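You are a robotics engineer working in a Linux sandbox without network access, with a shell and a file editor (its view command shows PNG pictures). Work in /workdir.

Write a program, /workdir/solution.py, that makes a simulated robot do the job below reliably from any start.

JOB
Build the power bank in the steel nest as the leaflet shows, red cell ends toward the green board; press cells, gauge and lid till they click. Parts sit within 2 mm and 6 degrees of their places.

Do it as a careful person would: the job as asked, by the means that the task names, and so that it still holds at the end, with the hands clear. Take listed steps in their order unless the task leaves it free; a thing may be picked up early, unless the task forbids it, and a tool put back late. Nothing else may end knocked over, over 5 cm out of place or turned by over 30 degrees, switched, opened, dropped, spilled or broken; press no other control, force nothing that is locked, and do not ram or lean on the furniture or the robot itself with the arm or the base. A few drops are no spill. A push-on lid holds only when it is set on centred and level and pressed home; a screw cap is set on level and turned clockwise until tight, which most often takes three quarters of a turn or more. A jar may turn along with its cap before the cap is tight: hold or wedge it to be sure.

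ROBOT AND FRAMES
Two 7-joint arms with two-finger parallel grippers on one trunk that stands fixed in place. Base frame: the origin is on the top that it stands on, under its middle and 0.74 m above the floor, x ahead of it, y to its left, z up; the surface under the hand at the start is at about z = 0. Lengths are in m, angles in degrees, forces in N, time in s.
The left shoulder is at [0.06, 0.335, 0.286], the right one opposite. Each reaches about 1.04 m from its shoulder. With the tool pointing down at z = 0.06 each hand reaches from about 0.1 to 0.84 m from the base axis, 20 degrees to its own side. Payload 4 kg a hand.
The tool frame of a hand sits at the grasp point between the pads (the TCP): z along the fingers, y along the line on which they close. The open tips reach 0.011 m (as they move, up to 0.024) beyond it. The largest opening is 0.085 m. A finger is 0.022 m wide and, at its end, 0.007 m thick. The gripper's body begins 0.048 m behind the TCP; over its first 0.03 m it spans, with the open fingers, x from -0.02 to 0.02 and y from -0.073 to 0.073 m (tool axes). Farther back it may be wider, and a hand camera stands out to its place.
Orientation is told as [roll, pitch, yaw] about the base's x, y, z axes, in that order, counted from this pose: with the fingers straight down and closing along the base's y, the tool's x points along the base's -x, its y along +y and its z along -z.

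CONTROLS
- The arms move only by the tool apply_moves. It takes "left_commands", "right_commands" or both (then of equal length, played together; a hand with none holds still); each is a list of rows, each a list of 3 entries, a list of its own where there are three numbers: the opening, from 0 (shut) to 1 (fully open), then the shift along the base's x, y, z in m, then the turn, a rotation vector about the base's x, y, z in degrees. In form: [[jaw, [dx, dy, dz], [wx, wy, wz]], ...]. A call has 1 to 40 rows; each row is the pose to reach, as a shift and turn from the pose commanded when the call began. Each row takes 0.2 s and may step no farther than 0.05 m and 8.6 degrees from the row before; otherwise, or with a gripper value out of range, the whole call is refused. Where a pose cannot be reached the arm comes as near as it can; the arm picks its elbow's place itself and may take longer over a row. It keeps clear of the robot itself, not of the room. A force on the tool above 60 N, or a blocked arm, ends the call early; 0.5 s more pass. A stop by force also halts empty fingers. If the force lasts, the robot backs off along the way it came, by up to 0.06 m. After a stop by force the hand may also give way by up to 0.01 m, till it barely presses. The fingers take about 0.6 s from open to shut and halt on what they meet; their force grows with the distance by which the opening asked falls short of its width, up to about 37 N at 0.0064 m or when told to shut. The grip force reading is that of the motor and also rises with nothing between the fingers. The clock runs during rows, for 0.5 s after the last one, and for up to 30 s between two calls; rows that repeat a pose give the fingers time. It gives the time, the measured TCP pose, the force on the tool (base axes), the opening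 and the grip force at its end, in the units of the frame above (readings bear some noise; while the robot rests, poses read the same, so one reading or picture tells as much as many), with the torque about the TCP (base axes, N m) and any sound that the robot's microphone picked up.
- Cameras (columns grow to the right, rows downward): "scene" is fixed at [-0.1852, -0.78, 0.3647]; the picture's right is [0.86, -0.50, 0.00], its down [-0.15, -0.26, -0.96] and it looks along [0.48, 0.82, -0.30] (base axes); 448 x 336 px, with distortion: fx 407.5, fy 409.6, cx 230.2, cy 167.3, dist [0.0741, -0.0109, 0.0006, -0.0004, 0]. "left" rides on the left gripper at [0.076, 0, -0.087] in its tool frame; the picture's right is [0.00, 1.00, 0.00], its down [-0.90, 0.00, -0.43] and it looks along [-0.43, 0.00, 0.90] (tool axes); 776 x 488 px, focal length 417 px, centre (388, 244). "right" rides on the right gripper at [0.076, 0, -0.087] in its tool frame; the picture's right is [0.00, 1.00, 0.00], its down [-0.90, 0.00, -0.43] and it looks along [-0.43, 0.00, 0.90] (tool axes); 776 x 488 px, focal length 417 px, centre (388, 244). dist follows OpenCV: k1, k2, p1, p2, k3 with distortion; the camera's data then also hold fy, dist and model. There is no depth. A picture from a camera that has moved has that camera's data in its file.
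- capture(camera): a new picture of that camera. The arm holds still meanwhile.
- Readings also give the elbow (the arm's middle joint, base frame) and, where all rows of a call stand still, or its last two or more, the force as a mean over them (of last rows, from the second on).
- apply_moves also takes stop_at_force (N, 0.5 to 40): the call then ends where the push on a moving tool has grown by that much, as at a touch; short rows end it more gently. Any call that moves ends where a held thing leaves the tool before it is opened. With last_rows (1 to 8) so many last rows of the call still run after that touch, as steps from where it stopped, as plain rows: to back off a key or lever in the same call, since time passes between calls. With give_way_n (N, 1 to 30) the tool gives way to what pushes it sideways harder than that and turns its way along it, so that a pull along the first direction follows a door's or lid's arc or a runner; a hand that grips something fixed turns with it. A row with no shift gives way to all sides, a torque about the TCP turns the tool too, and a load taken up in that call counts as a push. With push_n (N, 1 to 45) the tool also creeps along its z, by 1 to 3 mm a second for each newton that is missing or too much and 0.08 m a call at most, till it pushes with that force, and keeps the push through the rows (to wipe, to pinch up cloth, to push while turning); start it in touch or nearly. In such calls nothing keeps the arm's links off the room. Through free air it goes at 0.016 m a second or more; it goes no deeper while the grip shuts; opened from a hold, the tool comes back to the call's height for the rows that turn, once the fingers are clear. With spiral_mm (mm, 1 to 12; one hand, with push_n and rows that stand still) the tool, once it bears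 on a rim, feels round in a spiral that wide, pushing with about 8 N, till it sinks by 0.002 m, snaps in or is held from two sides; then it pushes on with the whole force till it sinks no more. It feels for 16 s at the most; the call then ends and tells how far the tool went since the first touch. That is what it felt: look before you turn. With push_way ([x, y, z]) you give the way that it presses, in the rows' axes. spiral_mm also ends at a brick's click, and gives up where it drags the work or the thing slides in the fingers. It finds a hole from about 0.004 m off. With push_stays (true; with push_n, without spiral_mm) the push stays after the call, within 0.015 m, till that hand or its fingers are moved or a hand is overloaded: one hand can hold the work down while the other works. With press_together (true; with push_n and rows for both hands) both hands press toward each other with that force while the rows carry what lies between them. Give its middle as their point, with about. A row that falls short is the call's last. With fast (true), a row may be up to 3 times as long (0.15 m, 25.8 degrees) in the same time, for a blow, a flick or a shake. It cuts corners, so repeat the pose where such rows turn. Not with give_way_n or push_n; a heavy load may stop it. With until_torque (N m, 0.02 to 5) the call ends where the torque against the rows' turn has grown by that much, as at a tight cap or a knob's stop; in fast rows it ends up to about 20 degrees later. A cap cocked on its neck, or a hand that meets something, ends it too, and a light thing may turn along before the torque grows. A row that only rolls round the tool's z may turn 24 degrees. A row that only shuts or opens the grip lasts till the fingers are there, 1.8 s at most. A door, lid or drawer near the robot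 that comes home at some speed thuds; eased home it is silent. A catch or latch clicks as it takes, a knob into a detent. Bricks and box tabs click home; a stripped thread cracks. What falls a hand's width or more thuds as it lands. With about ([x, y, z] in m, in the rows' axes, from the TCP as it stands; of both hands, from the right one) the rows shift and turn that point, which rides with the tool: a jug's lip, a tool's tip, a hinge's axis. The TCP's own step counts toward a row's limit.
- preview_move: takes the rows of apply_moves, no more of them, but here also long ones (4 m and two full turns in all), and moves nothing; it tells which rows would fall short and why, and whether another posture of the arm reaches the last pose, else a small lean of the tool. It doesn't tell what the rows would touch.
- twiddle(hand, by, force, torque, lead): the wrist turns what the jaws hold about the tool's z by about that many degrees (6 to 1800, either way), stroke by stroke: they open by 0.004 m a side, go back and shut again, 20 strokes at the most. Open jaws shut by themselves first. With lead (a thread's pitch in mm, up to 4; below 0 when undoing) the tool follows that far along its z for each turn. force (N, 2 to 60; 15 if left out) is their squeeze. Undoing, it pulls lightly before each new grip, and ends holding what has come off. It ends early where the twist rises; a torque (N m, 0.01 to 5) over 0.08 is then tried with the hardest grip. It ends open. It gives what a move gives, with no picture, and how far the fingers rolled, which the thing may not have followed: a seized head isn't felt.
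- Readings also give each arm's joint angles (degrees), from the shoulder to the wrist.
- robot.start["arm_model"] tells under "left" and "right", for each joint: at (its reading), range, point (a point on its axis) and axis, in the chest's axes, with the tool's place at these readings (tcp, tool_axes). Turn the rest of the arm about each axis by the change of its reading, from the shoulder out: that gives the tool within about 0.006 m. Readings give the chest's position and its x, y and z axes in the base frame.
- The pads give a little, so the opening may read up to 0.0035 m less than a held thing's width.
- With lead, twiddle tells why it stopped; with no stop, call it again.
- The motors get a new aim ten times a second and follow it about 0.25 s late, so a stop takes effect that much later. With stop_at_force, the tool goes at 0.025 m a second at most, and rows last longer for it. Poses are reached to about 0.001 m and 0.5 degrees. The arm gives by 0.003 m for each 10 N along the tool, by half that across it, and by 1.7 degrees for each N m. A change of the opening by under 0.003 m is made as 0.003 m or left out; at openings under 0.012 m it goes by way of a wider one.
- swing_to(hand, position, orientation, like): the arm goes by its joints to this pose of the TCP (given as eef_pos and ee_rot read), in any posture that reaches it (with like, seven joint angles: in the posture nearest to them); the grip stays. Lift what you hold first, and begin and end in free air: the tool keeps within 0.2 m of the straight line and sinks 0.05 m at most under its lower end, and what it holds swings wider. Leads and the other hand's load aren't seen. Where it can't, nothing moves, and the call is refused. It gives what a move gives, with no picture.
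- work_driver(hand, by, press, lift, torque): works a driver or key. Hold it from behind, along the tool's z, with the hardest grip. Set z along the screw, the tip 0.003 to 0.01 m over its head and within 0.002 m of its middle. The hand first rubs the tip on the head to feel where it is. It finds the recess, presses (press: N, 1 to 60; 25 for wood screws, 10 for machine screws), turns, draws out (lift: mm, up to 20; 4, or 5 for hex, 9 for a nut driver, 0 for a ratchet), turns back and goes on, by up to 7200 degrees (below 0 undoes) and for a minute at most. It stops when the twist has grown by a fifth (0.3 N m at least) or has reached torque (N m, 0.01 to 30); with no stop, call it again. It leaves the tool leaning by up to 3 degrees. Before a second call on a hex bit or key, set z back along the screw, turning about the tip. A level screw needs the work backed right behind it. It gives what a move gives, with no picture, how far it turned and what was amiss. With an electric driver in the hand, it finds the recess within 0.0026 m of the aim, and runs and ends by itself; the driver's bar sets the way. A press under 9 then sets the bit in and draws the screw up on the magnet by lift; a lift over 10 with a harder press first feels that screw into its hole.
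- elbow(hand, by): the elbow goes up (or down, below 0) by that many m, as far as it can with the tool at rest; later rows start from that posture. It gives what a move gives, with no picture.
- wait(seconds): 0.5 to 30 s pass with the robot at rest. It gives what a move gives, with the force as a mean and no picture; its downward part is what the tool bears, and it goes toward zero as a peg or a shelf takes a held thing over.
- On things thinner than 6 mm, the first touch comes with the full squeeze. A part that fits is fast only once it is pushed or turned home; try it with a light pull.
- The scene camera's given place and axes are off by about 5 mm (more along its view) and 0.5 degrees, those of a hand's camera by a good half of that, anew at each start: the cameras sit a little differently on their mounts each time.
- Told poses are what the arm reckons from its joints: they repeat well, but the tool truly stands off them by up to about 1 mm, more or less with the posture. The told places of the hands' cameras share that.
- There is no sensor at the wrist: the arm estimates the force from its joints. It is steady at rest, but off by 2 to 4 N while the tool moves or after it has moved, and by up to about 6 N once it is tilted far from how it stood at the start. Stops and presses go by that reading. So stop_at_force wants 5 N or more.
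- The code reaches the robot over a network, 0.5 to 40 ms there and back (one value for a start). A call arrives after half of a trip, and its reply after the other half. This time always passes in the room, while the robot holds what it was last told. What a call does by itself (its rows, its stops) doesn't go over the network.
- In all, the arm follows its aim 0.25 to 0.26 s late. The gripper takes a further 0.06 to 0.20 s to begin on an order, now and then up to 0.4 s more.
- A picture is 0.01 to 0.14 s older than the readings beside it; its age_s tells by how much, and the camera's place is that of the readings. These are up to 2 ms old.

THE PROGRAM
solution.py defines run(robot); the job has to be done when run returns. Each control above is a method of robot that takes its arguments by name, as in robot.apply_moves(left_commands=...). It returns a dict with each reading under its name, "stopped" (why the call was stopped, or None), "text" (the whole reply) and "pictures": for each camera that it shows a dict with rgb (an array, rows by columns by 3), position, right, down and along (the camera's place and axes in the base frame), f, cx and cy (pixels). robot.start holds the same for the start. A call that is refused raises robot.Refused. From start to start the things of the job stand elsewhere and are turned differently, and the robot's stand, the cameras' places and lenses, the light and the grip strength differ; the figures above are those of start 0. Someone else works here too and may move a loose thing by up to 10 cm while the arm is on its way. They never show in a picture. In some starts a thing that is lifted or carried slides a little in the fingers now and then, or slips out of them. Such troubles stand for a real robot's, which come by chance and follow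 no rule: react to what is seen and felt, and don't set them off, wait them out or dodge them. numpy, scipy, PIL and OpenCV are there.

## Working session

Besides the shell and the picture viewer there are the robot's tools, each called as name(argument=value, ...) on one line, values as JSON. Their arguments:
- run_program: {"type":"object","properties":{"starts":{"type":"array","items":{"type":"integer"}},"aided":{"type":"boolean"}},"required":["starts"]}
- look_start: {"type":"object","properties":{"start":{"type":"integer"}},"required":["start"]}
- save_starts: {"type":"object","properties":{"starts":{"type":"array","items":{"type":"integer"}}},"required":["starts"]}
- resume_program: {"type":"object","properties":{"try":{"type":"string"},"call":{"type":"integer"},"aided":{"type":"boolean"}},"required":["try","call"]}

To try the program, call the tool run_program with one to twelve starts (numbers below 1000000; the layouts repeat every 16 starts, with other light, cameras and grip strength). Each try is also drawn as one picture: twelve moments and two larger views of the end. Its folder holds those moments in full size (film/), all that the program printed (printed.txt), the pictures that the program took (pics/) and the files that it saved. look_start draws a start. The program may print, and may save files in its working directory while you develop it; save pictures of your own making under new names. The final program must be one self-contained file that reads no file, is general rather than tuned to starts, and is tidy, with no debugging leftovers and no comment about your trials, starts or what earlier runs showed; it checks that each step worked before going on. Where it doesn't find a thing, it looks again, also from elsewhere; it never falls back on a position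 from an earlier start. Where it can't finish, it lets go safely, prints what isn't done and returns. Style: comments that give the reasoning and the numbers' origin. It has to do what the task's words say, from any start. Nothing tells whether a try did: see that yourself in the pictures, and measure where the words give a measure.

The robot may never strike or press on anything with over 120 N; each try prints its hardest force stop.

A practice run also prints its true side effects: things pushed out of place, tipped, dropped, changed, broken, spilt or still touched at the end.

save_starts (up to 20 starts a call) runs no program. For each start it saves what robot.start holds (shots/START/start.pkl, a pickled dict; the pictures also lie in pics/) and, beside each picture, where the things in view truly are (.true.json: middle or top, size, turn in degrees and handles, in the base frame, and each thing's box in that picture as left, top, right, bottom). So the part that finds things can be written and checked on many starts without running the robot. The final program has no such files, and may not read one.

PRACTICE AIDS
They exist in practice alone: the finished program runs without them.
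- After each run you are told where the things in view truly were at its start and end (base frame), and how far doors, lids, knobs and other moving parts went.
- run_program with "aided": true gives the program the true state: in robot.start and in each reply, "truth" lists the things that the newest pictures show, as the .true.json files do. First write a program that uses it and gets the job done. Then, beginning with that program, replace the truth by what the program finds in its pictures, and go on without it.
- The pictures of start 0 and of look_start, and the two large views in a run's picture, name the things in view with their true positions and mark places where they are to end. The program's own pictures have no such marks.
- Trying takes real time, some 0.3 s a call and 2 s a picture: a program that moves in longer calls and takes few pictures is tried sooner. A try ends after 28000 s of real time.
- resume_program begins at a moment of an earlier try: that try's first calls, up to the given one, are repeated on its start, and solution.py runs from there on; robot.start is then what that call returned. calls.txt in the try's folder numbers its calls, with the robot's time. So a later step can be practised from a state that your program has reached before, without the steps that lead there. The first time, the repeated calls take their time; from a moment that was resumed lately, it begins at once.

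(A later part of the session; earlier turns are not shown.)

View /workdir/runs/002_start1/pics/000_scene.png

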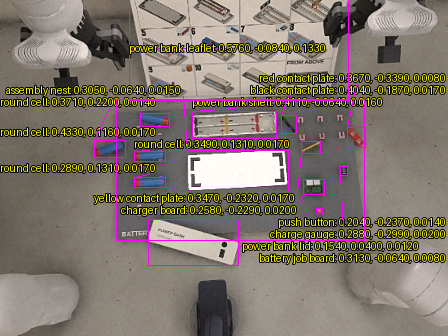

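```bash
cd /workdir; python3 -c "
import json,glob,collections
T=collections.defaultdict(list)
for s in range(16):
    seen={}
    for c in ['scene','left','right']:
        for t in json.load(open(f'shots/{s}/pics/000_{c}.true.json'))['things']:
            seen[(t['name'],tuple(t['centre']))]=t
    for k,t in seen.items(): T[t['name']].append((s,t))
for n,l in T.items():
    print(n)
    for s,t in l: print('  ',s,t['centre'],t['size'],t['yaw'],t['tilt'],t['foot_top_z'],{k:v for k,v in t.items() if k not in ('name','centre','size','yaw','tilt','foot_top_z','box')} or '')
"
python3 -c "
from PIL import Image
import pickle
W=Image.new('RGB',(448*4,336*4))
for s in range(16):
    d=pickle.load(open(f'/workdir/shots/{s}/start.pkl','rb'))
    im=Image.fromarray(d['pictures']['scene']['rgb']); print(s,im.size,d['pictures']['scene']['position'],d['left_eef_pos'],d['right_eef_pos'],d['pictures']['left']['f'],d['pictures']['left'].get('dist'),d['pictures']['left']['rgb'].shape,d['chest position'])
    W.paste(im,((s%4)*448,(s//4)*336))
W.save('/workdir/pics/scenes.png')
"
```

```text
power bank shell
   0 [0.411, -0.064, 0.016] [0.19, 0.05, 0.016] -90.0 0 [0.008, 0.024] 
   1 [0.411, -0.064, 0.016] [0.19, 0.05, 0.016] -90.0 0 [0.008, 0.024] 
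   2 [0.411, -0.064, 0.016] [0.19, 0.05, 0.016] -90.0 0 [0.008, 0.024] 
   3 [0.427, -0.091, 0.016] [0.19, 0.05, 0.016] 89.0 0 [0.008, 0.024] 
   4 [0.411, -0.064, 0.016] [0.19, 0.05, 0.016] -90.0 0 [0.008, 0.024] 
   5 [0.411, -0.064, 0.016] [0.19, 0.05, 0.016] -90.0 0 [0.008, 0.024] 
   6 [0.387, 0.088, 0.016] [0.19, 0.05, 0.016] -135.0 0 [0.008, 0.024] 
   7 [0.411, -0.064, 0.016] [0.19, 0.05, 0.016] -90.0 0 [0.008, 0.024] 
   8 [0.411, -0.064, 0.016] [0.19, 0.05, 0.016] -90.0 0 [0.008, 0.024] 
   9 [0.431, -0.078, 0.016] [0.19, 0.05, 0.016] -90.0 0 [0.008, 0.024] 
   10 [0.411, -0.064, 0.016] [0.19, 0.05, 0.016] -90.0 0 [0.008, 0.024] 
   11 [0.461, -0.064, 0.016] [0.19, 0.05, 0.016] -90.0 0 [0.008, 0.024] 
   12 [0.411, -0.064, 0.016] [0.19, 0.05, 0.016] -90.0 0 [0.008, 0.024] 
   13 [0.411, -0.064, 0.016] [0.19, 0.05, 0.016] -90.0 0 [0.008, 0.024] 
   14 [0.411, -0.064, 0.016] [0.19, 0.05, 0.016] -90.0 0 [0.008, 0.024] 
   15 [0.411, -0.064, 0.016] [0.19, 0.05, 0.016] -90.0 0 [0.008, 0.024] 
black contact plate
   0 [0.412, -0.183, 0.017] [0.005, 0.045, 0.017] -78.0 0 [0.008, 0.025] 
   1 [0.404, -0.187, 0.017] [0.005, 0.045, 0.017] -54.0 0 [0.008, 0.025] 
   2 [0.413, -0.198, 0.017] [0.005, 0.045, 0.017] 96.0 0 [0.008, 0.025] 
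   3 [0.307, -0.212, 0.017] [0.005, 0.045, 0.017] -50.0 0 [0.008, 0.025] 
   4 [0.44, -0.263, 0.017] [0.005, 0.045, 0.017] -116.0 0 [0.008, 0.025] 
   5 [0.409, -0.197, 0.017] [0.005, 0.045, 0.017] 70.0 0 [0.008, 0.025] 
   6 [0.267, -0.006, 0.017] [0.005, 0.045, 0.017] -135.0 0 [0.008, 0.025] 
   7 [0.449, 0.095, 0.017] [0.005, 0.045, 0.017] -28.0 0 [0.008, 0.025] 
   8 [0.317, -0.227, 0.017] [0.005, 0.045, 0.017] -65.0 0 [0.008, 0.025] 
   9 [0.382, -0.008, 0.017] [0.005, 0.045, 0.017] 18.0 0 [0.008, 0.025] 
   10 [0.365, -0.244, 0.017] [0.005, 0.045, 0.017] 126.0 0 [0.008, 0.025] 
   11 [0.401, -0.249, 0.017] [0.005, 0.045, 0.017] -171.0 0 [0.008, 0.025] 
   12 [0.309, -0.244, 0.017] [0.005, 0.045, 0.017] -60.0 0 [0.008, 0.025] 
   13 [0.464, -0.284, 0.009] [0.005, 0.045, 0.017] 3.0 0 [0.0, 0.017] 
   14 [0.318, -0.215, 0.017] [0.005, 0.045, 0.017] -128.0 0 [0.008, 0.025] 
   15 [0.365, -0.281, 0.017] [0.005, 0.045, 0.017] 80.0 0 [0.008, 0.025] 
yellow contact plate
   0 [0.463, -0.262, 0.009] [0.005, 0.045, 0.017] -178.0 0 [0.0, 0.017] 
   1 [0.347, -0.232, 0.017] [0.005, 0.045, 0.017] -156.0 0 [0.008, 0.025] 
   2 [0.392, 0.076, 0.017] [0.005, 0.045, 0.017] -42.0 0 [0.008, 0.025] 
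   3 [0.381, -0.136, 0.017] [0.005, 0.045, 0.017] 180.0 0 [0.008, 0.025] 
   4 [0.346, -0.225, 0.017] [0.005, 0.045, 0.017] 171.0 0 [0.008, 0.025] 
   5 [0.331, -0.239, 0.017] [0.005, 0.045, 0.017] -164.0 0 [0.008, 0.025] 
   6 [0.19, 0.005, 0.017] [0.005, 0.045, 0.017] 143.0 0 [0.008, 0.025] 
   7 [0.307, -0.222, 0.017] [0.005, 0.045, 0.017] 178.0 0 [0.008, 0.025] 
   8 [0.426, -0.261, 0.017] [0.005, 0.045, 0.017] -18.0 0 [0.008, 0.025] 
   9 [0.383, -0.277, 0.017] [0.005, 0.045, 0.017] 102.0 0 [0.008, 0.025] 
   10 [0.445, -0.223, 0.017] [0.005, 0.045, 0.017] -166.0 0 [0.008, 0.025] 
   11 [0.471, -0.272, 0.017] [0.005, 0.045, 0.017] 94.0 0 [0.008, 0.025] 
   12 [0.378, -0.228, 0.017] [0.005, 0.045, 0.017] -90.0 0 [0.008, 0.025] 
   13 [0.418, -0.23, 0.017] [0.005, 0.045, 0.017] 115.0 0 [0.008, 0.025] 
   14 [0.448, -0.275, 0.017] [0.005, 0.045, 0.017] -106.0 0 [0.008, 0.025] 
   15 [0.452, -0.246, 0.017] [0.005, 0.045, 0.017] 19.0 0 [0.008, 0.025] 
red contact plate
   0 [0.433, -0.316, 0.017] [0.005, 0.045, 0.017] -23.0 0 [0.008, 0.025] 
   1 [0.367, -0.339, 0.008] [0.005, 0.045, 0.017] -103.0 101 [-0.001, 0.018] 
   2 [0.208, -0.239, 0.017] [0.005, 0.045, 0.017] -175.0 0 [0.008, 0.025] 
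   3 [0.372, -0.348, 0.005] [0.005, 0.045, 0.017] -68.0 121 [-0.001, 0.012] 
   4 [0.367, -0.339, 0.008] [0.005, 0.045, 0.017] 79.0 92 [-0.001, 0.017] 
   5 [0.447, -0.343, 0.002] [0.005, 0.045, 0.017] -94.0 90 [0.0, 0.005] 
   6 [0.241, -0.138, 0.014] [0.005, 0.045, 0.017] 36.0 15 [0.0, 0.028] 
   7 [0.39, -0.326, 0.017] [0.005, 0.045, 0.017] 25.0 0 [0.008, 0.025] 
   8 [0.347, -0.306, 0.017] [0.005, 0.045, 0.017] 170.0 0 [0.008, 0.025] 
   9 [0.158, -0.293, 0.007] [0.005, 0.045, 0.017] -23.0 90 [-0.001, 0.016] 
   10 [0.361, -0.351, 0.006] [0.005, 0.045, 0.017] -90.0 97 [-0.001, 0.013] 
   11 [0.251, -0.3, 0.017] [0.005, 0.045, 0.017] -26.0 0 [0.008, 0.025] 
   12 [0.213, -0.273, 0.017] [0.005, 0.045, 0.017] -79.0 0 [0.008, 0.025] 
   13 [0.41, -0.352, 0.006] [0.005, 0.045, 0.017] 144.0 90 [-0.001, 0.012] 
   14 [0.357, -0.33, 0.017] [0.005, 0.045, 0.017] 51.0 0 [0.008, 0.025] 
   15 [0.467, -0.324, 0.009] [0.005, 0.045, 0.017] 150.0 0 [0.0, 0.017] 
charger board
   0 [0.258, -0.229, 0.02] [0.031, 0.042, 0.008] 0.0 0 [0.016, 0.024] 
   1 [0.258, -0.229, 0.02] [0.031, 0.042, 0.008] 0.0 0 [0.016, 0.024] 
   2 [0.258, -0.229, 0.02] [0.031, 0.042, 0.008] 0.0 0 [0.016, 0.024] 
   3 [0.258, -0.229, 0.02] [0.031, 0.042, 0.008] 0.0 0 [0.016, 0.024] 
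   4 [0.258, -0.229, 0.02] [0.031, 0.042, 0.008] 0.0 0 [0.016, 0.024] 
   5 [0.258, -0.229, 0.02] [0.031, 0.042, 0.008] 0.0 0 [0.016, 0.024] 
   6 [0.162, 0.08, 0.02] [0.031, 0.042, 0.008] -45.0 0 [0.016, 0.024] 
   7 [0.258, -0.229, 0.02] [0.031, 0.042, 0.008] 0.0 0 [0.016, 0.024] 
   8 [0.258, -0.229, 0.02] [0.031, 0.042, 0.008] 0.0 0 [0.016, 0.024] 
   9 [0.258, -0.229, 0.02] [0.031, 0.042, 0.008] 0.0 0 [0.016, 0.024] 
   10 [0.258, -0.229, 0.02] [0.031, 0.042, 0.008] 0.0 0 [0.016, 0.024] 
   11 [0.308, -0.229, 0.02] [0.031, 0.042, 0.008] 0.0 0 [0.016, 0.024] 
   12 [0.258, -0.229, 0.02] [0.031, 0.042, 0.008] 0.0 0 [0.016, 0.024] 
   13 [0.258, -0.229, 0.02] [0.031, 0.042, 0.008] 0.0 0 [0.016, 0.024] 
   14 [0.258, -0.229, 0.02] [0.031, 0.042, 0.008] 0.0 0 [0.016, 0.024] 
   15 [0.258, -0.229, 0.02] [0.031, 0.042, 0.008] 0.0 0 [0.016, 0.024] 
push button
   0 [0.268, -0.345, 0.006] [0.01, 0.01, 0.012] 66.0 0 [0.0, 0.012] 
   1 [0.204, -0.237, 0.014] [0.01, 0.01, 0.012] 24.0 0 [0.008, 0.02] 
   2 [0.249, -0.292, 0.014] [0.01, 0.01, 0.012] 81.0 0 [0.008, 0.02] 
   4 [0.177, -0.212, 0.014] [0.01, 0.01, 0.012] 49.0 0 [0.008, 0.02] 
   5 [0.358, -0.3, 0.014] [0.01, 0.01, 0.012] -99.0 0 [0.008, 0.02] 
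   6 [0.19, -0.114, 0.006] [0.01, 0.01, 0.012] 175.0 0 [0.0, 0.012] 
   7 [0.161, -0.156, 0.006] [0.01, 0.01, 0.012] 41.0 0 [0.0, 0.012] 
   8 [0.465, -0.27, 0.005] [0.01, 0.01, 0.012] 90.0 90 [-0.001, 0.011] 
   9 [0.329, -0.332, 0.014] [0.01, 0.01, 0.012] 141.0 0 [0.008, 0.02] 
   10 [0.162, -0.303, 0.006] [0.01, 0.01, 0.012] -44.0 0 [0.0, 0.012] 
   11 [0.241, -0.201, 0.014] [0.01, 0.01, 0.012] 73.0 0 [0.008, 0.02] 
   12 [0.226, -0.122, 0.014] [0.01, 0.01, 0.012] -162.0 0 [0.008, 0.02] 
   13 [0.206, -0.348, 0.006] [0.01, 0.01, 0.012] 24.0 0 [0.0, 0.012] 
   14 [0.152, -0.243, 0.005] [0.01, 0.01, 0.012] -90.0 90 [-0.002, 0.012] 
   15 [0.364, -0.333, 0.014] [0.01, 0.01, 0.012] 13.0 0 [0.008, 0.02] 
round cell
   0 [0.441, 0.144, 0.017] [0.065, 0.018, 0.018] -113.0 11 [0.006, 0.028] 
   0 [0.321, 0.15, 0.017] [0.065, 0.018, 0.018] -119.0 80 [0.007, 0.028] 
   0 [0.409, 0.072, 0.017] [0.065, 0.018, 0.018] 9.0 11 [0.006, 0.028] 
   0 [0.19, 0.217, 0.009] [0.065, 0.018, 0.018] 1.0 0 [0.0, 0.018] 
   1 [0.433, 0.116, 0.017] [0.065, 0.018, 0.018] -105.0 11 [0.006, 0.028] 
   1 [0.349, 0.131, 0.017] [0.065, 0.018, 0.018] 90.0 3 [0.008, 0.027] 
   1 [0.289, 0.131, 0.017] [0.065, 0.018, 0.018] 90.0 3 [0.008, 0.027] 
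   1 [0.371, 0.22, 0.014] [0.065, 0.018, 0.018] 102.0 17 [-0.002, 0.031] 
   2 [0.437, 0.136, 0.017] [0.065, 0.018, 0.018] 25.0 11 [0.006, 0.028] 
   2 [0.349, 0.131, 0.017] [0.065, 0.018, 0.018] 90.0 3 [0.008, 0.027] 
   2 [0.289, 0.131, 0.017] [0.065, 0.018, 0.018] 90.0 3 [0.008, 0.027] 
   2 [0.129, 0.133, 0.009] [0.065, 0.018, 0.018] -58.0 163 [-0.002, 0.021] 
   3 [0.409, 0.131, 0.017] [0.065, 0.018, 0.018] -90.0 3 [0.008, 0.027] 
   3 [0.406, 0.04, 0.017] [0.065, 0.018, 0.018] 157.0 11 [0.006, 0.028] 
   4 [0.378, 0.152, 0.017] [0.065, 0.018, 0.018] -76.0 11 [0.006, 0.028] 
   4 [0.433, 0.062, 0.017] [0.065, 0.018, 0.018] 174.0 11 [0.006, 0.028] 
   4 [0.329, 0.076, 0.017] [0.065, 0.018, 0.018] 7.0 11 [0.006, 0.028] 
   4 [0.301, 0.271, 0.009] [0.065, 0.018, 0.018] 136.0 115 [-0.003, 0.021] 
   5 [0.443, 0.09, 0.017] [0.065, 0.018, 0.018] 123.0 8 [0.007, 0.027] 
   5 [0.349, 0.131, 0.017] [0.065, 0.018, 0.018] 90.0 3 [0.008, 0.027] 
   5 [0.289, 0.131, 0.017] [0.065, 0.018, 0.018] 90.0 3 [0.008, 0.027] 
   5 [0.307, 0.189, 0.017] [0.065, 0.018, 0.018] 3.0 11 [0.006, 0.028] 
   6 [0.495, 0.177, 0.017] [0.065, 0.018, 0.018] -85.0 11 [0.006, 0.028] 
   6 [0.481, 0.27, 0.017] [0.065, 0.018, 0.018] 45.0 3 [0.008, 0.027] 
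   6 [0.438, 0.313, 0.017] [0.065, 0.018, 0.018] 45.0 3 [0.008, 0.027] 
   6 [0.294, 0.334, 0.017] [0.065, 0.018, 0.018] -175.0 11 [0.006, 0.028] 
   7 [0.409, 0.131, 0.017] [0.065, 0.018, 0.018] -90.0 3 [0.008, 0.027] 
   7 [0.349, 0.131, 0.017] [0.065, 0.018, 0.018] 90.0 3 [0.008, 0.027] 
   7 [0.289, 0.131, 0.017] [0.065, 0.018, 0.018] 90.0 3 [0.008, 0.027] 
   7 [0.309, 0.265, 0.009] [0.065, 0.018, 0.018] 126.0 174 [-0.001, 0.019] 
   8 [0.409, 0.131, 0.017] [0.065, 0.018, 0.018] -90.0 3 [0.008, 0.027] 
   8 [0.313, 0.105, 0.017] [0.065, 0.018, 0.018] 55.0 0 [0.008, 0.026] 
   8 [0.45, 0.084, 0.017] [0.065, 0.018, 0.018] 81.0 0 [0.008, 0.026] 
   9 [0.304, 0.142, 0.017] [0.065, 0.018, 0.018] -169.0 11 [0.006, 0.028] 
   9 [0.389, 0.149, 0.017] [0.065, 0.018, 0.018] -94.0 145 [0.004, 0.03] 
   9 [0.394, 0.046, 0.017] [0.065, 0.018, 0.018] 3.0 11 [0.006, 0.028] 
   9 [0.195, 0.178, 0.017] [0.065, 0.018, 0.018] 168.0 11 [0.006, 0.028] 
   10 [0.398, 0.077, 0.017] [0.065, 0.018, 0.018] 118.0 11 [0.006, 0.028] 
   10 [0.349, 0.131, 0.017] [0.065, 0.018, 0.018] 90.0 3 [0.008, 0.027] 
   10 [0.313, 0.157, 0.017] [0.065, 0.018, 0.018] -91.0 11 [0.006, 0.028] 
   10 [0.465, 0.257, 0.009] [0.065, 0.018, 0.018] -32.0 11 [-0.001, 0.02] 
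   11 [0.473, 0.086, 0.017] [0.065, 0.018, 0.018] 44.0 0 [0.008, 0.026] 
   11 [0.399, 0.131, 0.017] [0.065, 0.018, 0.018] 90.0 3 [0.008, 0.027] 
   11 [0.339, 0.131, 0.017] [0.065, 0.018, 0.018] 90.0 3 [0.008, 0.027] 
   11 [0.481, 0.235, 0.009] [0.065, 0.018, 0.018] -11.0 0 [0.0, 0.018] 
   12 [0.437, 0.083, 0.017] [0.065, 0.018, 0.018] -110.0 0 [0.008, 0.026] 
   12 [0.349, 0.131, 0.017] [0.065, 0.018, 0.018] 90.0 3 [0.008, 0.027] 
   12 [0.289, 0.131, 0.017] [0.065, 0.018, 0.018] 90.0 3 [0.008, 0.027] 
   12 [0.251, 0.161, 0.017] [0.065, 0.018, 0.018] 88.0 0 [0.008, 0.026] 
   13 [0.434, 0.102, 0.017] [0.065, 0.018, 0.018] 49.0 11 [0.006, 0.028] 
   13 [0.345, 0.139, 0.017] [0.065, 0.018, 0.018] 11.0 122 [0.005, 0.03] 
   13 [0.289, 0.131, 0.017] [0.065, 0.018, 0.018] 90.0 3 [0.008, 0.027] 
   13 [0.403, 0.219, 0.015] [0.065, 0.018, 0.018] 103.0 55 [-0.004, 0.033] 
   14 [0.452, 0.111, 0.017] [0.065, 0.018, 0.018] 79.0 11 [0.006, 0.028] 
   14 [0.349, 0.131, 0.017] [0.065, 0.018, 0.018] 90.0 3 [0.008, 0.027] 
   14 [0.289, 0.131, 0.017] [0.065, 0.018, 0.018] 90.0 3 [0.008, 0.027] 
   14 [0.294, 0.295, 0.009] [0.065, 0.018, 0.018] 32.0 90 [0.0, 0.018] 
   15 [0.424, 0.14, 0.017] [0.065, 0.018, 0.018] -120.0 15 [0.006, 0.028] 
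   15 [0.349, 0.131, 0.017] [0.065, 0.018, 0.018] 90.0 3 [0.008, 0.027] 
   15 [0.289, 0.131, 0.017] [0.065, 0.018, 0.018] 90.0 3 [0.008, 0.027] 
   15 [0.22, 0.195, 0.017] [0.065, 0.018, 0.018] 79.0 11 [0.006, 0.028] 
charge gauge
   0 [0.288, -0.299, 0.02] [0.012, 0.02, 0.008] -90.0 0 [0.016, 0.024] 
   1 [0.288, -0.299, 0.02] [0.012, 0.02, 0.008] -90.0 0 [0.016, 0.024] 
   2 [0.288, -0.299, 0.02] [0.012, 0.02, 0.008] -90.0 0 [0.016, 0.024] 
   4 [0.288, -0.299, 0.02] [0.012, 0.02, 0.008] -90.0 0 [0.016, 0.024] 
   5 [0.288, -0.299, 0.02] [0.012, 0.02, 0.008] -90.0 0 [0.016, 0.024] 
   7 [0.288, -0.299, 0.02] [0.012, 0.02, 0.008] -90.0 0 [0.016, 0.024] 
   8 [0.288, -0.299, 0.02] [0.012, 0.02, 0.008] -90.0 0 [0.016, 0.024] 
   9 [0.288, -0.299, 0.02] [0.012, 0.02, 0.008] -90.0 0 [0.016, 0.024] 
   10 [0.288, -0.299, 0.02] [0.012, 0.02, 0.008] -90.0 0 [0.016, 0.024] 
   11 [0.338, -0.299, 0.02] [0.012, 0.02, 0.008] -90.0 0 [0.016, 0.024] 
   12 [0.288, -0.299, 0.02] [0.012, 0.02, 0.008] -90.0 0 [0.016, 0.024] 
   13 [0.288, -0.299, 0.02] [0.012, 0.02, 0.008] -90.0 0 [0.016, 0.024] 
   14 [0.288, -0.299, 0.02] [0.012, 0.02, 0.008] -90.0 0 [0.016, 0.024] 
   15 [0.288, -0.299, 0.02] [0.012, 0.02, 0.008] -90.0 0 [0.016, 0.024] 
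power bank lid
   0 [0.166, 0.025, 0.014] [0.19, 0.05, 0.012] 96.0 13 [0.0, 0.027] 
   1 [0.154, 0.04, 0.012] [0.19, 0.05, 0.012] -109.0 7 [0.0, 0.025] 
   2 [0.208, -0.064, 0.014] [0.19, 0.05, 0.012] -90.0 0 [0.008, 0.02] 
   3 [0.208, -0.064, 0.014] [0.19, 0.05, 0.012] -90.0 0 [0.008, 0.02] 
   4 [0.162, 0.078, 0.013] [0.19, 0.05, 0.012] 91.0 15 [0.0, 0.025] 
   5 [0.16, -0.193, 0.013] [0.19, 0.05, 0.012] 101.0 9 [0.0, 0.026] 
   6 [0.177, 0.214, 0.014] [0.19, 0.05, 0.012] -135.0 0 [0.008, 0.02] 
   7 [0.184, -0.319, 0.013] [0.19, 0.05, 0.012] -103.0 5 [0.0, 0.027] 
   8 [0.208, -0.064, 0.014] [0.19, 0.05, 0.012] -90.0 0 [0.008, 0.02] 
   9 [0.161, -0.066, 0.013] [0.19, 0.05, 0.012] 107.0 8 [0.0, 0.026] 
   10 [0.174, -0.071, 0.014] [0.19, 0.05, 0.012] 73.0 0 [0.008, 0.02] 
   11 [0.207, -0.07, 0.012] [0.19, 0.05, 0.012] 98.0 10 [0.0, 0.024] 
   12 [0.155, 0.106, 0.012] [0.19, 0.05, 0.012] -99.0 9 [0.0, 0.024] 
   13 [0.156, 0.08, 0.012] [0.19, 0.05, 0.012] 106.0 8 [0.0, 0.025] 
   14 [0.195, 0.141, 0.014] [0.19, 0.05, 0.012] -110.0 0 [0.008, 0.02] 
   15 [0.208, -0.064, 0.014] [0.19, 0.05, 0.012] -90.0 0 [0.008, 0.02] 
power bank leaflet
   0 [0.58, -0.037, 0.133] [0.42, 0.193, 0.265] -89.0 0 [0.0, 0.265] 
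   1 [0.576, -0.084, 0.133] [0.42, 0.193, 0.265] -91.0 0 [0.0, 0.265] 
   2 [0.58, -0.064, 0.133] [0.42, 0.193, 0.265] -90.0 0 [0.0, 0.265] 
   3 [0.583, -0.056, 0.133] [0.42, 0.193, 0.265] -89.0 0 [0.0, 0.265] 
   4 [0.58, -0.064, 0.133] [0.42, 0.193, 0.265] -90.0 0 [0.0, 0.265] 
   5 [0.58, -0.064, 0.133] [0.42, 0.193, 0.265] -90.0 0 [0.0, 0.265] 
   6 [0.496, -0.04, 0.133] [0.42, 0.193, 0.265] -134.0 0 [0.0, 0.265] 
   7 [0.575, -0.062, 0.133] [0.42, 0.193, 0.265] -90.0 0 [0.0, 0.265] 
   8 [0.58, -0.064, 0.133] [0.42, 0.193, 0.265] -90.0 0 [0.0, 0.265] 
   9 [0.577, -0.084, 0.133] [0.42, 0.193, 0.265] -89.0 0 [0.0, 0.265] 
   10 [0.58, -0.064, 0.133] [0.42, 0.193, 0.265] -90.0 0 [0.0, 0.265] 
   11 [0.63, -0.064, 0.133] [0.42, 0.193, 0.265] -90.0 0 [0.0, 0.265] 
   12 [0.578, -0.081, 0.133] [0.42, 0.193, 0.265] -90.0 0 [0.0, 0.265] 
   13 [0.58, -0.064, 0.133] [0.42, 0.193, 0.265] -90.0 0 [0.0, 0.265] 
   14 [0.58, -0.064, 0.133] [0.42, 0.193, 0.265] -90.0 0 [0.0, 0.265] 
   15 [0.58, -0.064, 0.133] [0.42, 0.193, 0.265] -90.0 0 [0.0, 0.265] 
assembly nest
   0 [0.305, -0.064, 0.015] [0.22, 0.08, 0.013] -90.0 0 [0.008, 0.021] 
   1 [0.305, -0.064, 0.015] [0.22, 0.08, 0.013] -90.0 0 [0.008, 0.021] 
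   2 [0.305, -0.064, 0.015] [0.22, 0.08, 0.013] -90.0 0 [0.008, 0.021] 
   3 [0.305, -0.064, 0.015] [0.22, 0.08, 0.013] -90.0 0 [0.008, 0.021] 
   4 [0.305, -0.064, 0.015] [0.22, 0.08, 0.013] -90.0 0 [0.008, 0.021] 
   5 [0.305, -0.064, 0.015] [0.22, 0.08, 0.013] -90.0 0 [0.008, 0.021] 
   6 [0.312, 0.163, 0.015] [0.22, 0.08, 0.013] -135.0 0 [0.008, 0.021] 
   7 [0.305, -0.064, 0.015] [0.22, 0.08, 0.013] -90.0 0 [0.008, 0.021] 
   8 [0.305, -0.064, 0.015] [0.22, 0.08, 0.013] -90.0 0 [0.008, 0.021] 
   9 [0.305, -0.064, 0.015] [0.22, 0.08, 0.013] -90.0 0 [0.008, 0.021] 
   10 [0.305, -0.064, 0.015] [0.22, 0.08, 0.013] -90.0 0 [0.008, 0.021] 
   11 [0.355, -0.064, 0.015] [0.22, 0.08, 0.013] -90.0 0 [0.008, 0.021] 
   12 [0.305, -0.064, 0.015] [0.22, 0.08, 0.013] -90.0 0 [0.008, 0.021] 
   13 [0.305, -0.064, 0.015] [0.22, 0.08, 0.013] -90.0 0 [0.008, 0.021] 
   14 [0.305, -0.064, 0.015] [0.22, 0.08, 0.013] -90.0 0 [0.008, 0.021] 
   15 [0.305, -0.064, 0.015] [0.22, 0.08, 0.013] -90.0 0 [0.008, 0.021] 
battery job board
   0 [0.313, -0.064, 0.008] [0.54, 0.29, 0.016] -90.0 0 [0.0, 0.016] 
   1 [0.313, -0.064, 0.008] [0.54, 0.29, 0.016] -90.0 0 [0.0, 0.016] 
   2 [0.313, -0.064, 0.008] [0.54, 0.29, 0.016] -90.0 0 [0.0, 0.016] 
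   3 [0.313, -0.064, 0.008] [0.54, 0.29, 0.016] -90.0 0 [0.0, 0.016] 
   4 [0.313, -0.064, 0.008] [0.54, 0.29, 0.016] -90.0 0 [0.0, 0.016] 
   5 [0.313, -0.064, 0.008] [0.54, 0.29, 0.016] -90.0 0 [0.0, 0.016] 
   6 [0.317, 0.158, 0.008] [0.54, 0.29, 0.016] -135.0 0 [0.0, 0.016] 
   7 [0.313, -0.064, 0.008] [0.54, 0.29, 0.016] -90.0 0 [0.0, 0.016] 
   8 [0.313, -0.064, 0.008] [0.54, 0.29, 0.016] -90.0 0 [0.0, 0.016] 
   9 [0.313, -0.064, 0.008] [0.54, 0.29, 0.016] -90.0 0 [0.0, 0.016] 
   10 [0.313, -0.064, 0.008] [0.54, 0.29, 0.016] -90.0 0 [0.0, 0.016] 
   11 [0.363, -0.064, 0.008] [0.54, 0.29, 0.016] -90.0 0 [0.0, 0.016] 
   12 [0.313, -0.064, 0.008] [0.54, 0.29, 0.016] -90.0 0 [0.0, 0.016] 
   13 [0.313, -0.064, 0.008] [0.54, 0.29, 0.016] -90.0 0 [0.0, 0.016] 
   14 [0.313, -0.064, 0.008] [0.54, 0.29, 0.016] -90.0 0 [0.0, 0.016] 
   15 [0.313, -0.064, 0.008] [0.54, 0.29, 0.016] -90.0 0 [0.0, 0.016] 
0 (448, 336) [-0.1852 -0.78    0.3647] [0.4414, 0.1275, 0.298] [0.4686, -0.2759, 0.2436] 416.7 None (488, 776, 3) [-0.0, 0.0001, 0.2857]
1 (448, 336) [ 0.0982 -0.0377  0.9794] [0.4273, 0.1705, 0.3179] [0.4641, -0.2837, 0.2859] 416.7 None (488, 776, 3) [-0.0, 0.0002, 0.2857]
2 (448, 336) [ 0.083  -0.8875  0.3433] [0.4381, 0.1418, 0.2683] [0.4763, -0.2617, 0.3041] 416.7 None (488, 776, 3) [0.0002, 0.0002, 0.2861]
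3 (448, 336) [-0.5102 -1.9839  0.6253] [0.4362, 0.1455, 0.2884] [0.4086, -0.2096, 0.3484] 416.7 None (488, 776, 3) [-0.0001, 0.0, 0.2857]
4 (448, 336) [ 0.0855 -0.8364  0.343 ] [0.4391, 0.137, 0.301] [0.4683, -0.2754, 0.31] 416.7 None (488, 776, 3) [0.0, 0.0001, 0.2859]
5 (448, 336) [-0.0636 -1.1443  0.5267] [0.4372, 0.1423, 0.3242] [0.4224, -0.182, 0.3456] 416.7 None (488, 776, 3) [0.0001, -0.0, 0.2858]
6 (448, 336) [-0.496  -0.1601  0.3501] [0.5341, 0.4411, 0.259] [0.3758, 0.0063, 0.3522] 416.7 None (488, 776, 3) [-0.0, 0.0, 0.2856]
7 (448, 336) [ 0.0633 -0.8701  0.3961] [0.4427, 0.1236, 0.3347] [0.471, -0.2716, 0.3183] 416.7 None (488, 776, 3) [0.0001, 0.0001, 0.2858]
8 (448, 336) [-0.2169 -1.1356  0.3866] [0.4293, 0.1633, 0.3363] [0.4009, -0.2252, 0.283] 416.7 None (488, 776, 3) [0.0001, 0.0001, 0.2858]
9 (448, 336) [-0.2891 -1.0882  0.4786] [0.4409, 0.1322, 0.3063] [0.4947, -0.2255, 0.2802] 416.7 None (488, 776, 3) [-0.0001, -0.0001, 0.2858]
10 (448, 336) [-0.0165  0.0258  1.0067] [0.4454, 0.1129, 0.2697] [0.4725, -0.2689, 0.3344] 416.7 None (488, 776, 3) [0.0001, -0.0001, 0.2857]
11 (448, 336) [-0.0346 -0.7722  0.5177] [0.4177, 0.1918, 0.2611] [0.516, -0.2774, 0.2662] 416.7 None (488, 776, 3) [0.0001, -0.0, 0.2857]
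12 (448, 336) [ 0.1373 -0.834   0.3499] [0.4423, 0.1259, 0.2708] [0.4573, -0.2945, 0.3014] 416.7 None (488, 776, 3) [0.0001, 0.0002, 0.2859]
13 (448, 336) [ 0.1137 -0.8354  0.4116] [0.4387, 0.1389, 0.2751] [0.493, -0.3166, 0.2713] 416.7 None (488, 776, 3) [-0.0001, -0.0, 0.2861]
14 (448, 336) [ 0.065  -0.2198  0.9513] [0.433, 0.155, 0.2869] [0.496, -0.2221, 0.2873] 416.7 None (488, 776, 3) [-0.0, 0.0001, 0.2859]
15 (448, 336) [-0.0146 -0.8606  0.3246] [0.444, 0.1203, 0.2688] [0.4246, -0.1788, 0.3257] 416.7 None (488, 776, 3) [-0.0001, -0.0, 0.2858]
```

View /workdir/pics/scenes.png

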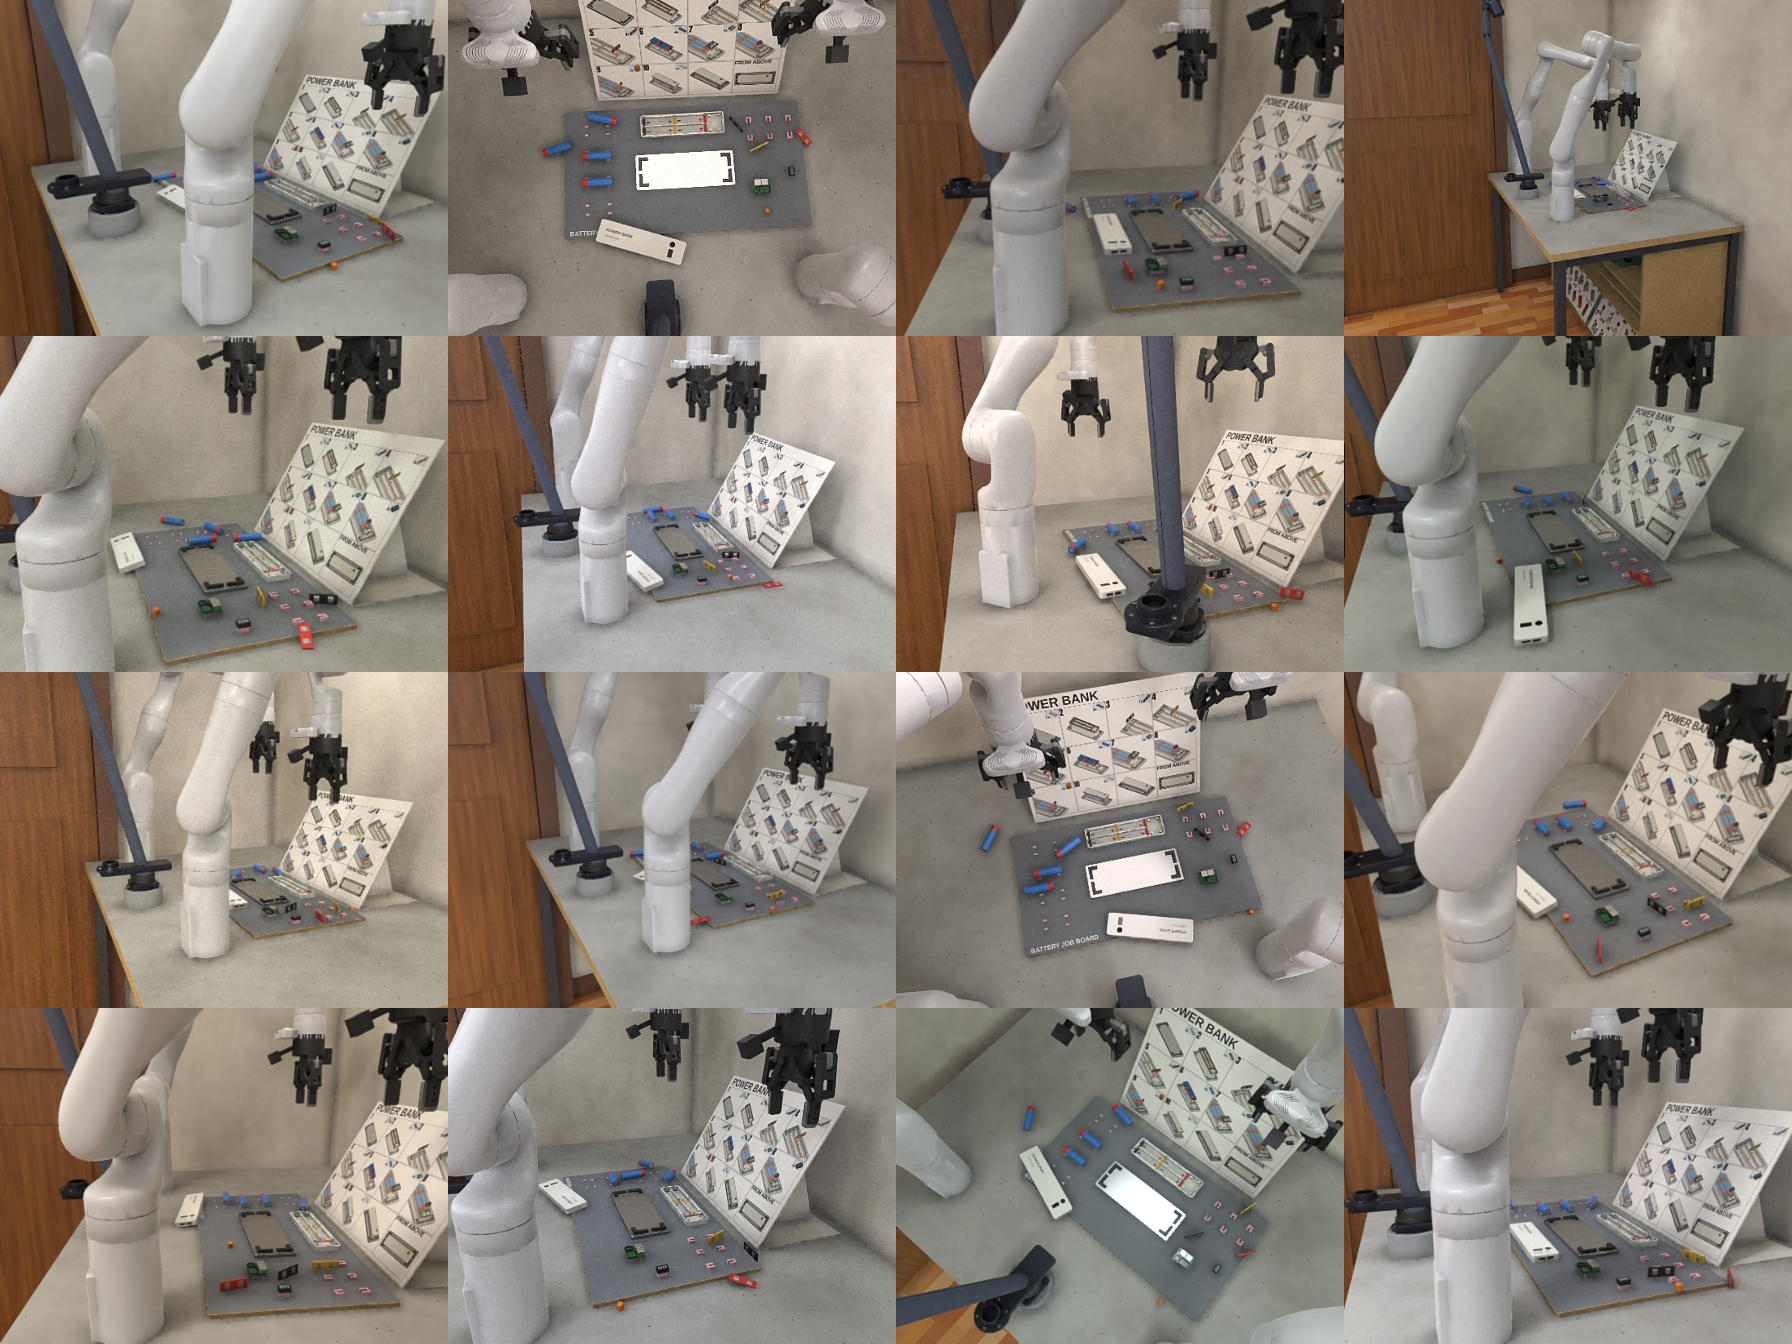

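```bash
mkdir -p /workdir/dev; cd /workdir; cat > dev/base0.py <<'EOF'
import numpy as np, cv2, pickle, os, time
from scipy.spatial.transform import Rotation as Rot
R0=np.diag([-1.,1,-1])
def rot_of(rpy): return Rot.from_euler('xyz',rpy,degrees=True).as_matrix()@R0
class H:
    def __init__(s,robot):
        s.r=robot; s.last=robot.start; s.jaw={'left':1.,'right':1.}; s.n=0
    def pose(s,h): return np.array(s.last[h+'_eef_pos']),rot_of(s.last[h+'_ee_rot'])
    def move(s,h,p=None,rpy=None,jaw=None,step=0.04,**kw):
        p0,Ra=s.pose(h)
        p=p0 if p is None else np.array(p,float)
        Rb=Ra if rpy is None else (rot_of(rpy) if np.ndim(rpy)==1 else rpy)
        w=Rot.from_matrix(Rb@Ra.T).as_rotvec(degrees=True); d=p-p0
        if jaw is not None: s.jaw[h]=jaw
        n=int(max(1,np.ceil(np.linalg.norm(d)/step),np.ceil(np.linalg.norm(w)/8)))
        rows=[[s.jaw[h],(d*k/n).tolist(),(w*k/n).tolist()] for k in range(1,n+1)]
        s.last=s.r.apply_moves(**{h+'_commands':rows},**kw)
        if s.last['stopped']: print('STOP',s.last['stopped'])
        return s.last
    def cap(s,h,name):
        r=s.r.capture(camera=h)
        pic=r['pictures'][h]
        pickle.dump({k:v for k,v in r.items()},open(name+'.pkl','wb'))
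        return pic
    def look(s,h,target,dist,rpy,name):
        R=rot_of(rpy); a=R@np.array([-0.4322,0,0.9018]); c=np.array(target)-a*dist
        p=c-R@np.array([0.076,0,-0.087])
        s.move(h,p,rpy)
        print(name,np.round(p,3),s.last[h+'_eef_pos'],s.last[h+'_ee_rot'])
        return s.cap(h,name)
EOF
cat dev/base0.py > solution.py; cat >> solution.py <<'EOF'
def run(robot):
    print(os.getcwd(), os.listdir('.'), os.path.exists('/workdir/dev'))
    print([a for a in dir(robot) if not a.startswith('_')])
    print(robot.start.get('truth'))
    h=H(robot)
    r=h.move('left',[0.35,0.35,0.3])
    print(r['text']); print(r.keys(), r['pictures'].keys() if 'pictures' in r else None)
    h.move('right',[0.35,-0.2,0.3])
    # leaflet: foot at x=0.484, top at about x=0.65,z=0.265
    k=0
    for u in (0.78,0.5,0.2):
        for y in (0.04,-0.064,-0.17):
            t=np.array([0.484+u*0.16,y,u*0.265])
            h.look('right',t+np.array([0,0,0.0]),0.175,[0,-25,0],f'leaf{k}'); k+=1
    r=robot.capture(camera='right'); print(r['text'], r.keys())
EOF
```

```text
(no output)
```

run_program(starts=[2], aided=true)

```text
start 2: the program ran to its end; ended at 21 s after 21 calls; force stops 0; side effects: none; picture: runs/003_start2/film.png
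truly, at the start (base frame, m): power bank shell middle [0.411, -0.064, 0.016], turned -90.0 degrees; black contact plate middle [0.413, -0.198, 0.017], turned 96.0 degrees; yellow contact plate middle [0.392, 0.076, 0.017], turned -42.0 degrees; red contact plate middle [0.208, -0.239, 0.017], turned -175.0 degrees; charger board middle [0.258, -0.229, 0.02], turned 0.0 degrees; push button middle [0.249, -0.292, 0.014], turned 81.0 degrees; round cell middle [0.437, 0.136, 0.017], turned 25.0 degrees; round cell middle [0.349, 0.131, 0.017], turned 90.0 degrees; round cell middle [0.289, 0.131, 0.017], turned 90.0 degrees; round cell middle [0.129, 0.133, 0.009], turned -58.0 degrees; charge gauge middle [0.288, -0.299, 0.02], turned -90.0 degrees; power bank lid middle [0.208, -0.064, 0.014], turned -90.0 degrees; power bank leaflet middle [0.58, -0.064, 0.133], turned -90.0 degrees; assembly nest middle [0.305, -0.064, 0.015], turned -90.0 degrees; battery job board middle [0.313, -0.064, 0.008], turned -90.0 degrees
truly, at the end (base frame, m): power bank shell middle [0.411, -0.064, 0.016], turned -90.0 degrees; black contact plate middle [0.413, -0.198, 0.017], turned 96.0 degrees; yellow contact plate middle [0.392, 0.076, 0.017], turned -42.0 degrees; red contact plate middle [0.208, -0.239, 0.017], turned -175.0 degrees; charger board middle [0.258, -0.229, 0.02], turned 0.0 degrees; push button middle [0.249, -0.292, 0.014], turned 81.0 degrees; round cell middle [0.437, 0.136, 0.017], turned 25.0 degrees; round cell middle [0.349, 0.131, 0.017], turned 90.0 degrees; round cell middle [0.289, 0.131, 0.017], turned 90.0 degrees; round cell middle [0.129, 0.133, 0.009], turned -58.0 degrees; charge gauge middle [0.288, -0.299, 0.02], turned -90.0 degrees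; power bank lid middle [0.208, -0.064, 0.014], turned -90.0 degrees; power bank leaflet middle [0.58, -0.064, 0.133], turned -90.0 degrees; battery job board middle [0.313, -0.064, 0.008], turned -90.0 degrees; assembly nest middle [0.305, -0.064, 0.015], turned -90.0 degrees
me': 'power bank lid', 'centre': [0.208, -0.064, 0.014], 'size': [0.19, 0.05, 0.012], 'yaw': -90.0, 'tilt': 0, 'foot_top_z': [0.008, 0.02]}, {'name': 'power bank leaflet', 'centre': [0.58, -0.064, 0.133], 'size': [0.42, 0.193, 0.265], 'yaw': -90.0, 'tilt': 0, 'foot_top_z': [0.0, 0.265]}, {'name': 'assembly nest', 'centre': [0.305, -0.064, 0.015], 'size': [0.22, 0.08, 0.013], 'yaw': -90.0, 'tilt': 0, 'foot_top_z': [0.008, 0.021]}, {'name': 'battery job board', 'centre': [0.313, -0.064, 0.008], 'size': [0.54, 0.29, 0.016], 'yaw': -90.0, 'tilt': 0, 'foot_top_z': [0.0, 0.016]}]
time: 4.1
left_eef_pos: [0.3499, 0.3501, 0.3003]
left_ee_rot: [0.0, -0.2, 0.2]
left_contact_force: [-0.1, 0.7, 1.2]
left_ft_torque: [-0.06, 0.03, -0.04]
left_opening: 0.0853
left_grasp_force: 0.0
left_joint angles: [-87.4, 8.0, -89.9, 107.7, 8.4, 72.3, 174.8]
left_elbow: [0.051, 0.383, 0.7032]
right_eef_pos: [0.4764, -0.2616, 0.304]
right_ee_rot: [0.0, 0.0, 0.1]
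right_contact_force: [-0.3, 0.6, 0.1]
right_ft_torque: [-0.08, -0.01, -0.06]
right_opening: 0.0853
right_grasp_force: 0.0
right_joint angles: [-35.6, 35.7, -78.3, 86.4, 35.0, 86.1, 137.3]
right_elbow: [0.25, -0.4789, 0.631]
left joints allow a turn about the tool's z of: [70.0, -360.0]
chest position: [0.0002, 0.0002, 0.2861]
chest axes: [[1.0, 0.0, 0.0], [0.0, 1.0, 0.0], [0.0, 0.0, 1.0]]
dict_keys(['stopped', 'text', 'time', 'left_eef_pos', 'left_ee_rot', 'left_contact_force', 'left_ft_torque', 'left_opening', 'left_grasp_force', 'left_joint angles', 'left_elbow', 'right_eef_pos', 'right_ee_rot', 'right_contact_force', 'right_ft_torque', 'right_opening', 'right_grasp_force', 'right_joint angles', 'right_elbow', "left joints allow a turn about the tool's z of", 'chest position', 'chest axes', 'truth', 'pictures']) dict_keys([])
leaf0 [0.579 0.04  0.271] [0.5788, 0.0407, 0.2717] [-0.3, -24.7, 0.1]
leaf1 [ 0.579 -0.064  0.271] [0.58, -0.065, 0.2715] [0.5, -25.2, 0.0]
leaf2 [ 0.579 -0.17   0.271] [0.5794, -0.1698, 0.2707] [-0.1, -24.8, 0.2]
leaf3 [0.534 0.04  0.197] [0.5344, 0.0404, 0.1963] [-0.3, -25.2, 0.1]
leaf4 [ 0.534 -0.064  0.197] [0.5336, -0.064, 0.1973] [0.5, -25.0, -0.1]
leaf5 [ 0.534 -0.17   0.197] [0.5344, -0.1703, 0.1969] [-0.2, -25.1, 0.2]
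leaf6 [0.486 0.04  0.117] [0.487, 0.0399, 0.1167] [0.0, -24.9, -0.3]
leaf7 [ 0.486 -0.064  0.117] [0.4867, -0.0633, 0.118] [0.0, -24.9, -0.3]
leaf8 [ 0.486 -0.17   0.117] [0.4856, -0.1705, 0.1167] [-0.1, -25.0, 0.2]
taken dict_keys(['stopped', 'text', 'taken', 'truth', 'pictures'])
```

```bash
cd /workdir; ls -R runs/003_start2 | head -70; head -c 1200 runs/003_start2/printed.txt; cat runs/003_start2/calls.txt | cut -c1-200 | head
```

```text
runs/003_start2:
calls.txt
film
film.png
leaf0.pkl
leaf1.pkl
leaf2.pkl
leaf3.pkl
leaf4.pkl
leaf5.pkl
leaf6.pkl
leaf7.pkl
leaf8.pkl
pics
printed.txt
solution.py

runs/003_start2/film:
00_0s.png
01_0s.png
02_6s.png
03_6s.png
04_6s.png
05_11s.png
06_11s.png
07_17s.png
08_17s.png
09_17s.png
10_21s.png
11_21s.png

runs/003_start2/pics:
000_left.json
000_left.png
000_right.json
000_right.png
000_scene.json
000_scene.png
005_right.json
005_right.png
007_right.json
007_right.png
009_right.json
009_right.png
012_right.json
012_right.png
014_right.json
014_right.png
016_right.json
016_right.png
019_right.json
019_right.png
021_right.json
021_right.png
023_right.json
023_right.png
024_right.json
024_right.png
/workdir/runs/003_start2 ['.link', 'solution.py', 'printed.txt', 'pics'] True
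['Refused', 'start']
[{'name': 'power bank shell', 'centre': [0.411, -0.064, 0.016], 'size': [0.19, 0.05, 0.016], 'yaw': -90.0, 'tilt': 0, 'foot_top_z': [0.008, 0.024]}, {'name': 'black contact plate', 'centre': [0.413, -0.198, 0.017], 'size': [0.005, 0.045, 0.017], 'yaw': 96.0, 'tilt': 0, 'foot_top_z': [0.008, 0.025]}, {'name': 'yellow contact plate', 'centre': [0.392, 0.076, 0.017], 'size': [0.005, 0.045, 0.017], 'yaw': -42.0, 'tilt': 0, 'foot_top_z': [0.008, 0.025]}, {'name': 'red contact plate', 'centre': [0.208, -0.239, 0.017], 'size': [0.005, 0.045, 0.017], 'yaw': -175.0, 'tilt': 0, 'foot_top_z': [0.008, 0.025]}, {'name': 'charger board', 'centre': [0.258, -0.229, 0.02], 'size': [0.031, 0.042, 0.008], 'yaw': 0.0, 'tilt': 0, 'foot_top_z': [0.016, 0.024]}, {'name': 'push button', 'centre': [0.249, -0.292, 0.014], 'size': [0.01, 0.01, 0.012], 'yaw': 81.0, 'tilt': 0, 'foot_top_z': [0.008, 0.02]}, {'name': 'round cell', 'centre': [0.437, 0.136, 0.017], 'size': [0.065, 0.018, 0.018], 'yaw': 25.0, 'tilt': 11, 'foot_top_z': [0.006, 0.028]}, {'name': 'round cell', 'centre': [0.349, 0.131, 0.017], 'size': [0.1 4.1 s apply_moves
2 5.6 s apply_moves
3 7.9 s apply_moves
4 7.9 s capture
5 9.3 s apply_moves
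6 9.3 s capture
7 10.6 s apply_moves
8 10.6 s capture
9 12.3 s apply_moves
10 12.4 s capture
```

```bash
cd /workdir; python3 -c "
import pickle,cv2,numpy as np
ims=[pickle.load(open(f'runs/003_start2/leaf{k}.pkl','rb'))['pictures']['right']['rgb'][::-1,::-1] for k in range(9)]
W=np.vstack([np.hstack(ims[i*3:i*3+3]) for i in range(3)])
cv2.imwrite('pics/leaf.png',W[...,::-1])
"
```

```text
(no output)
```

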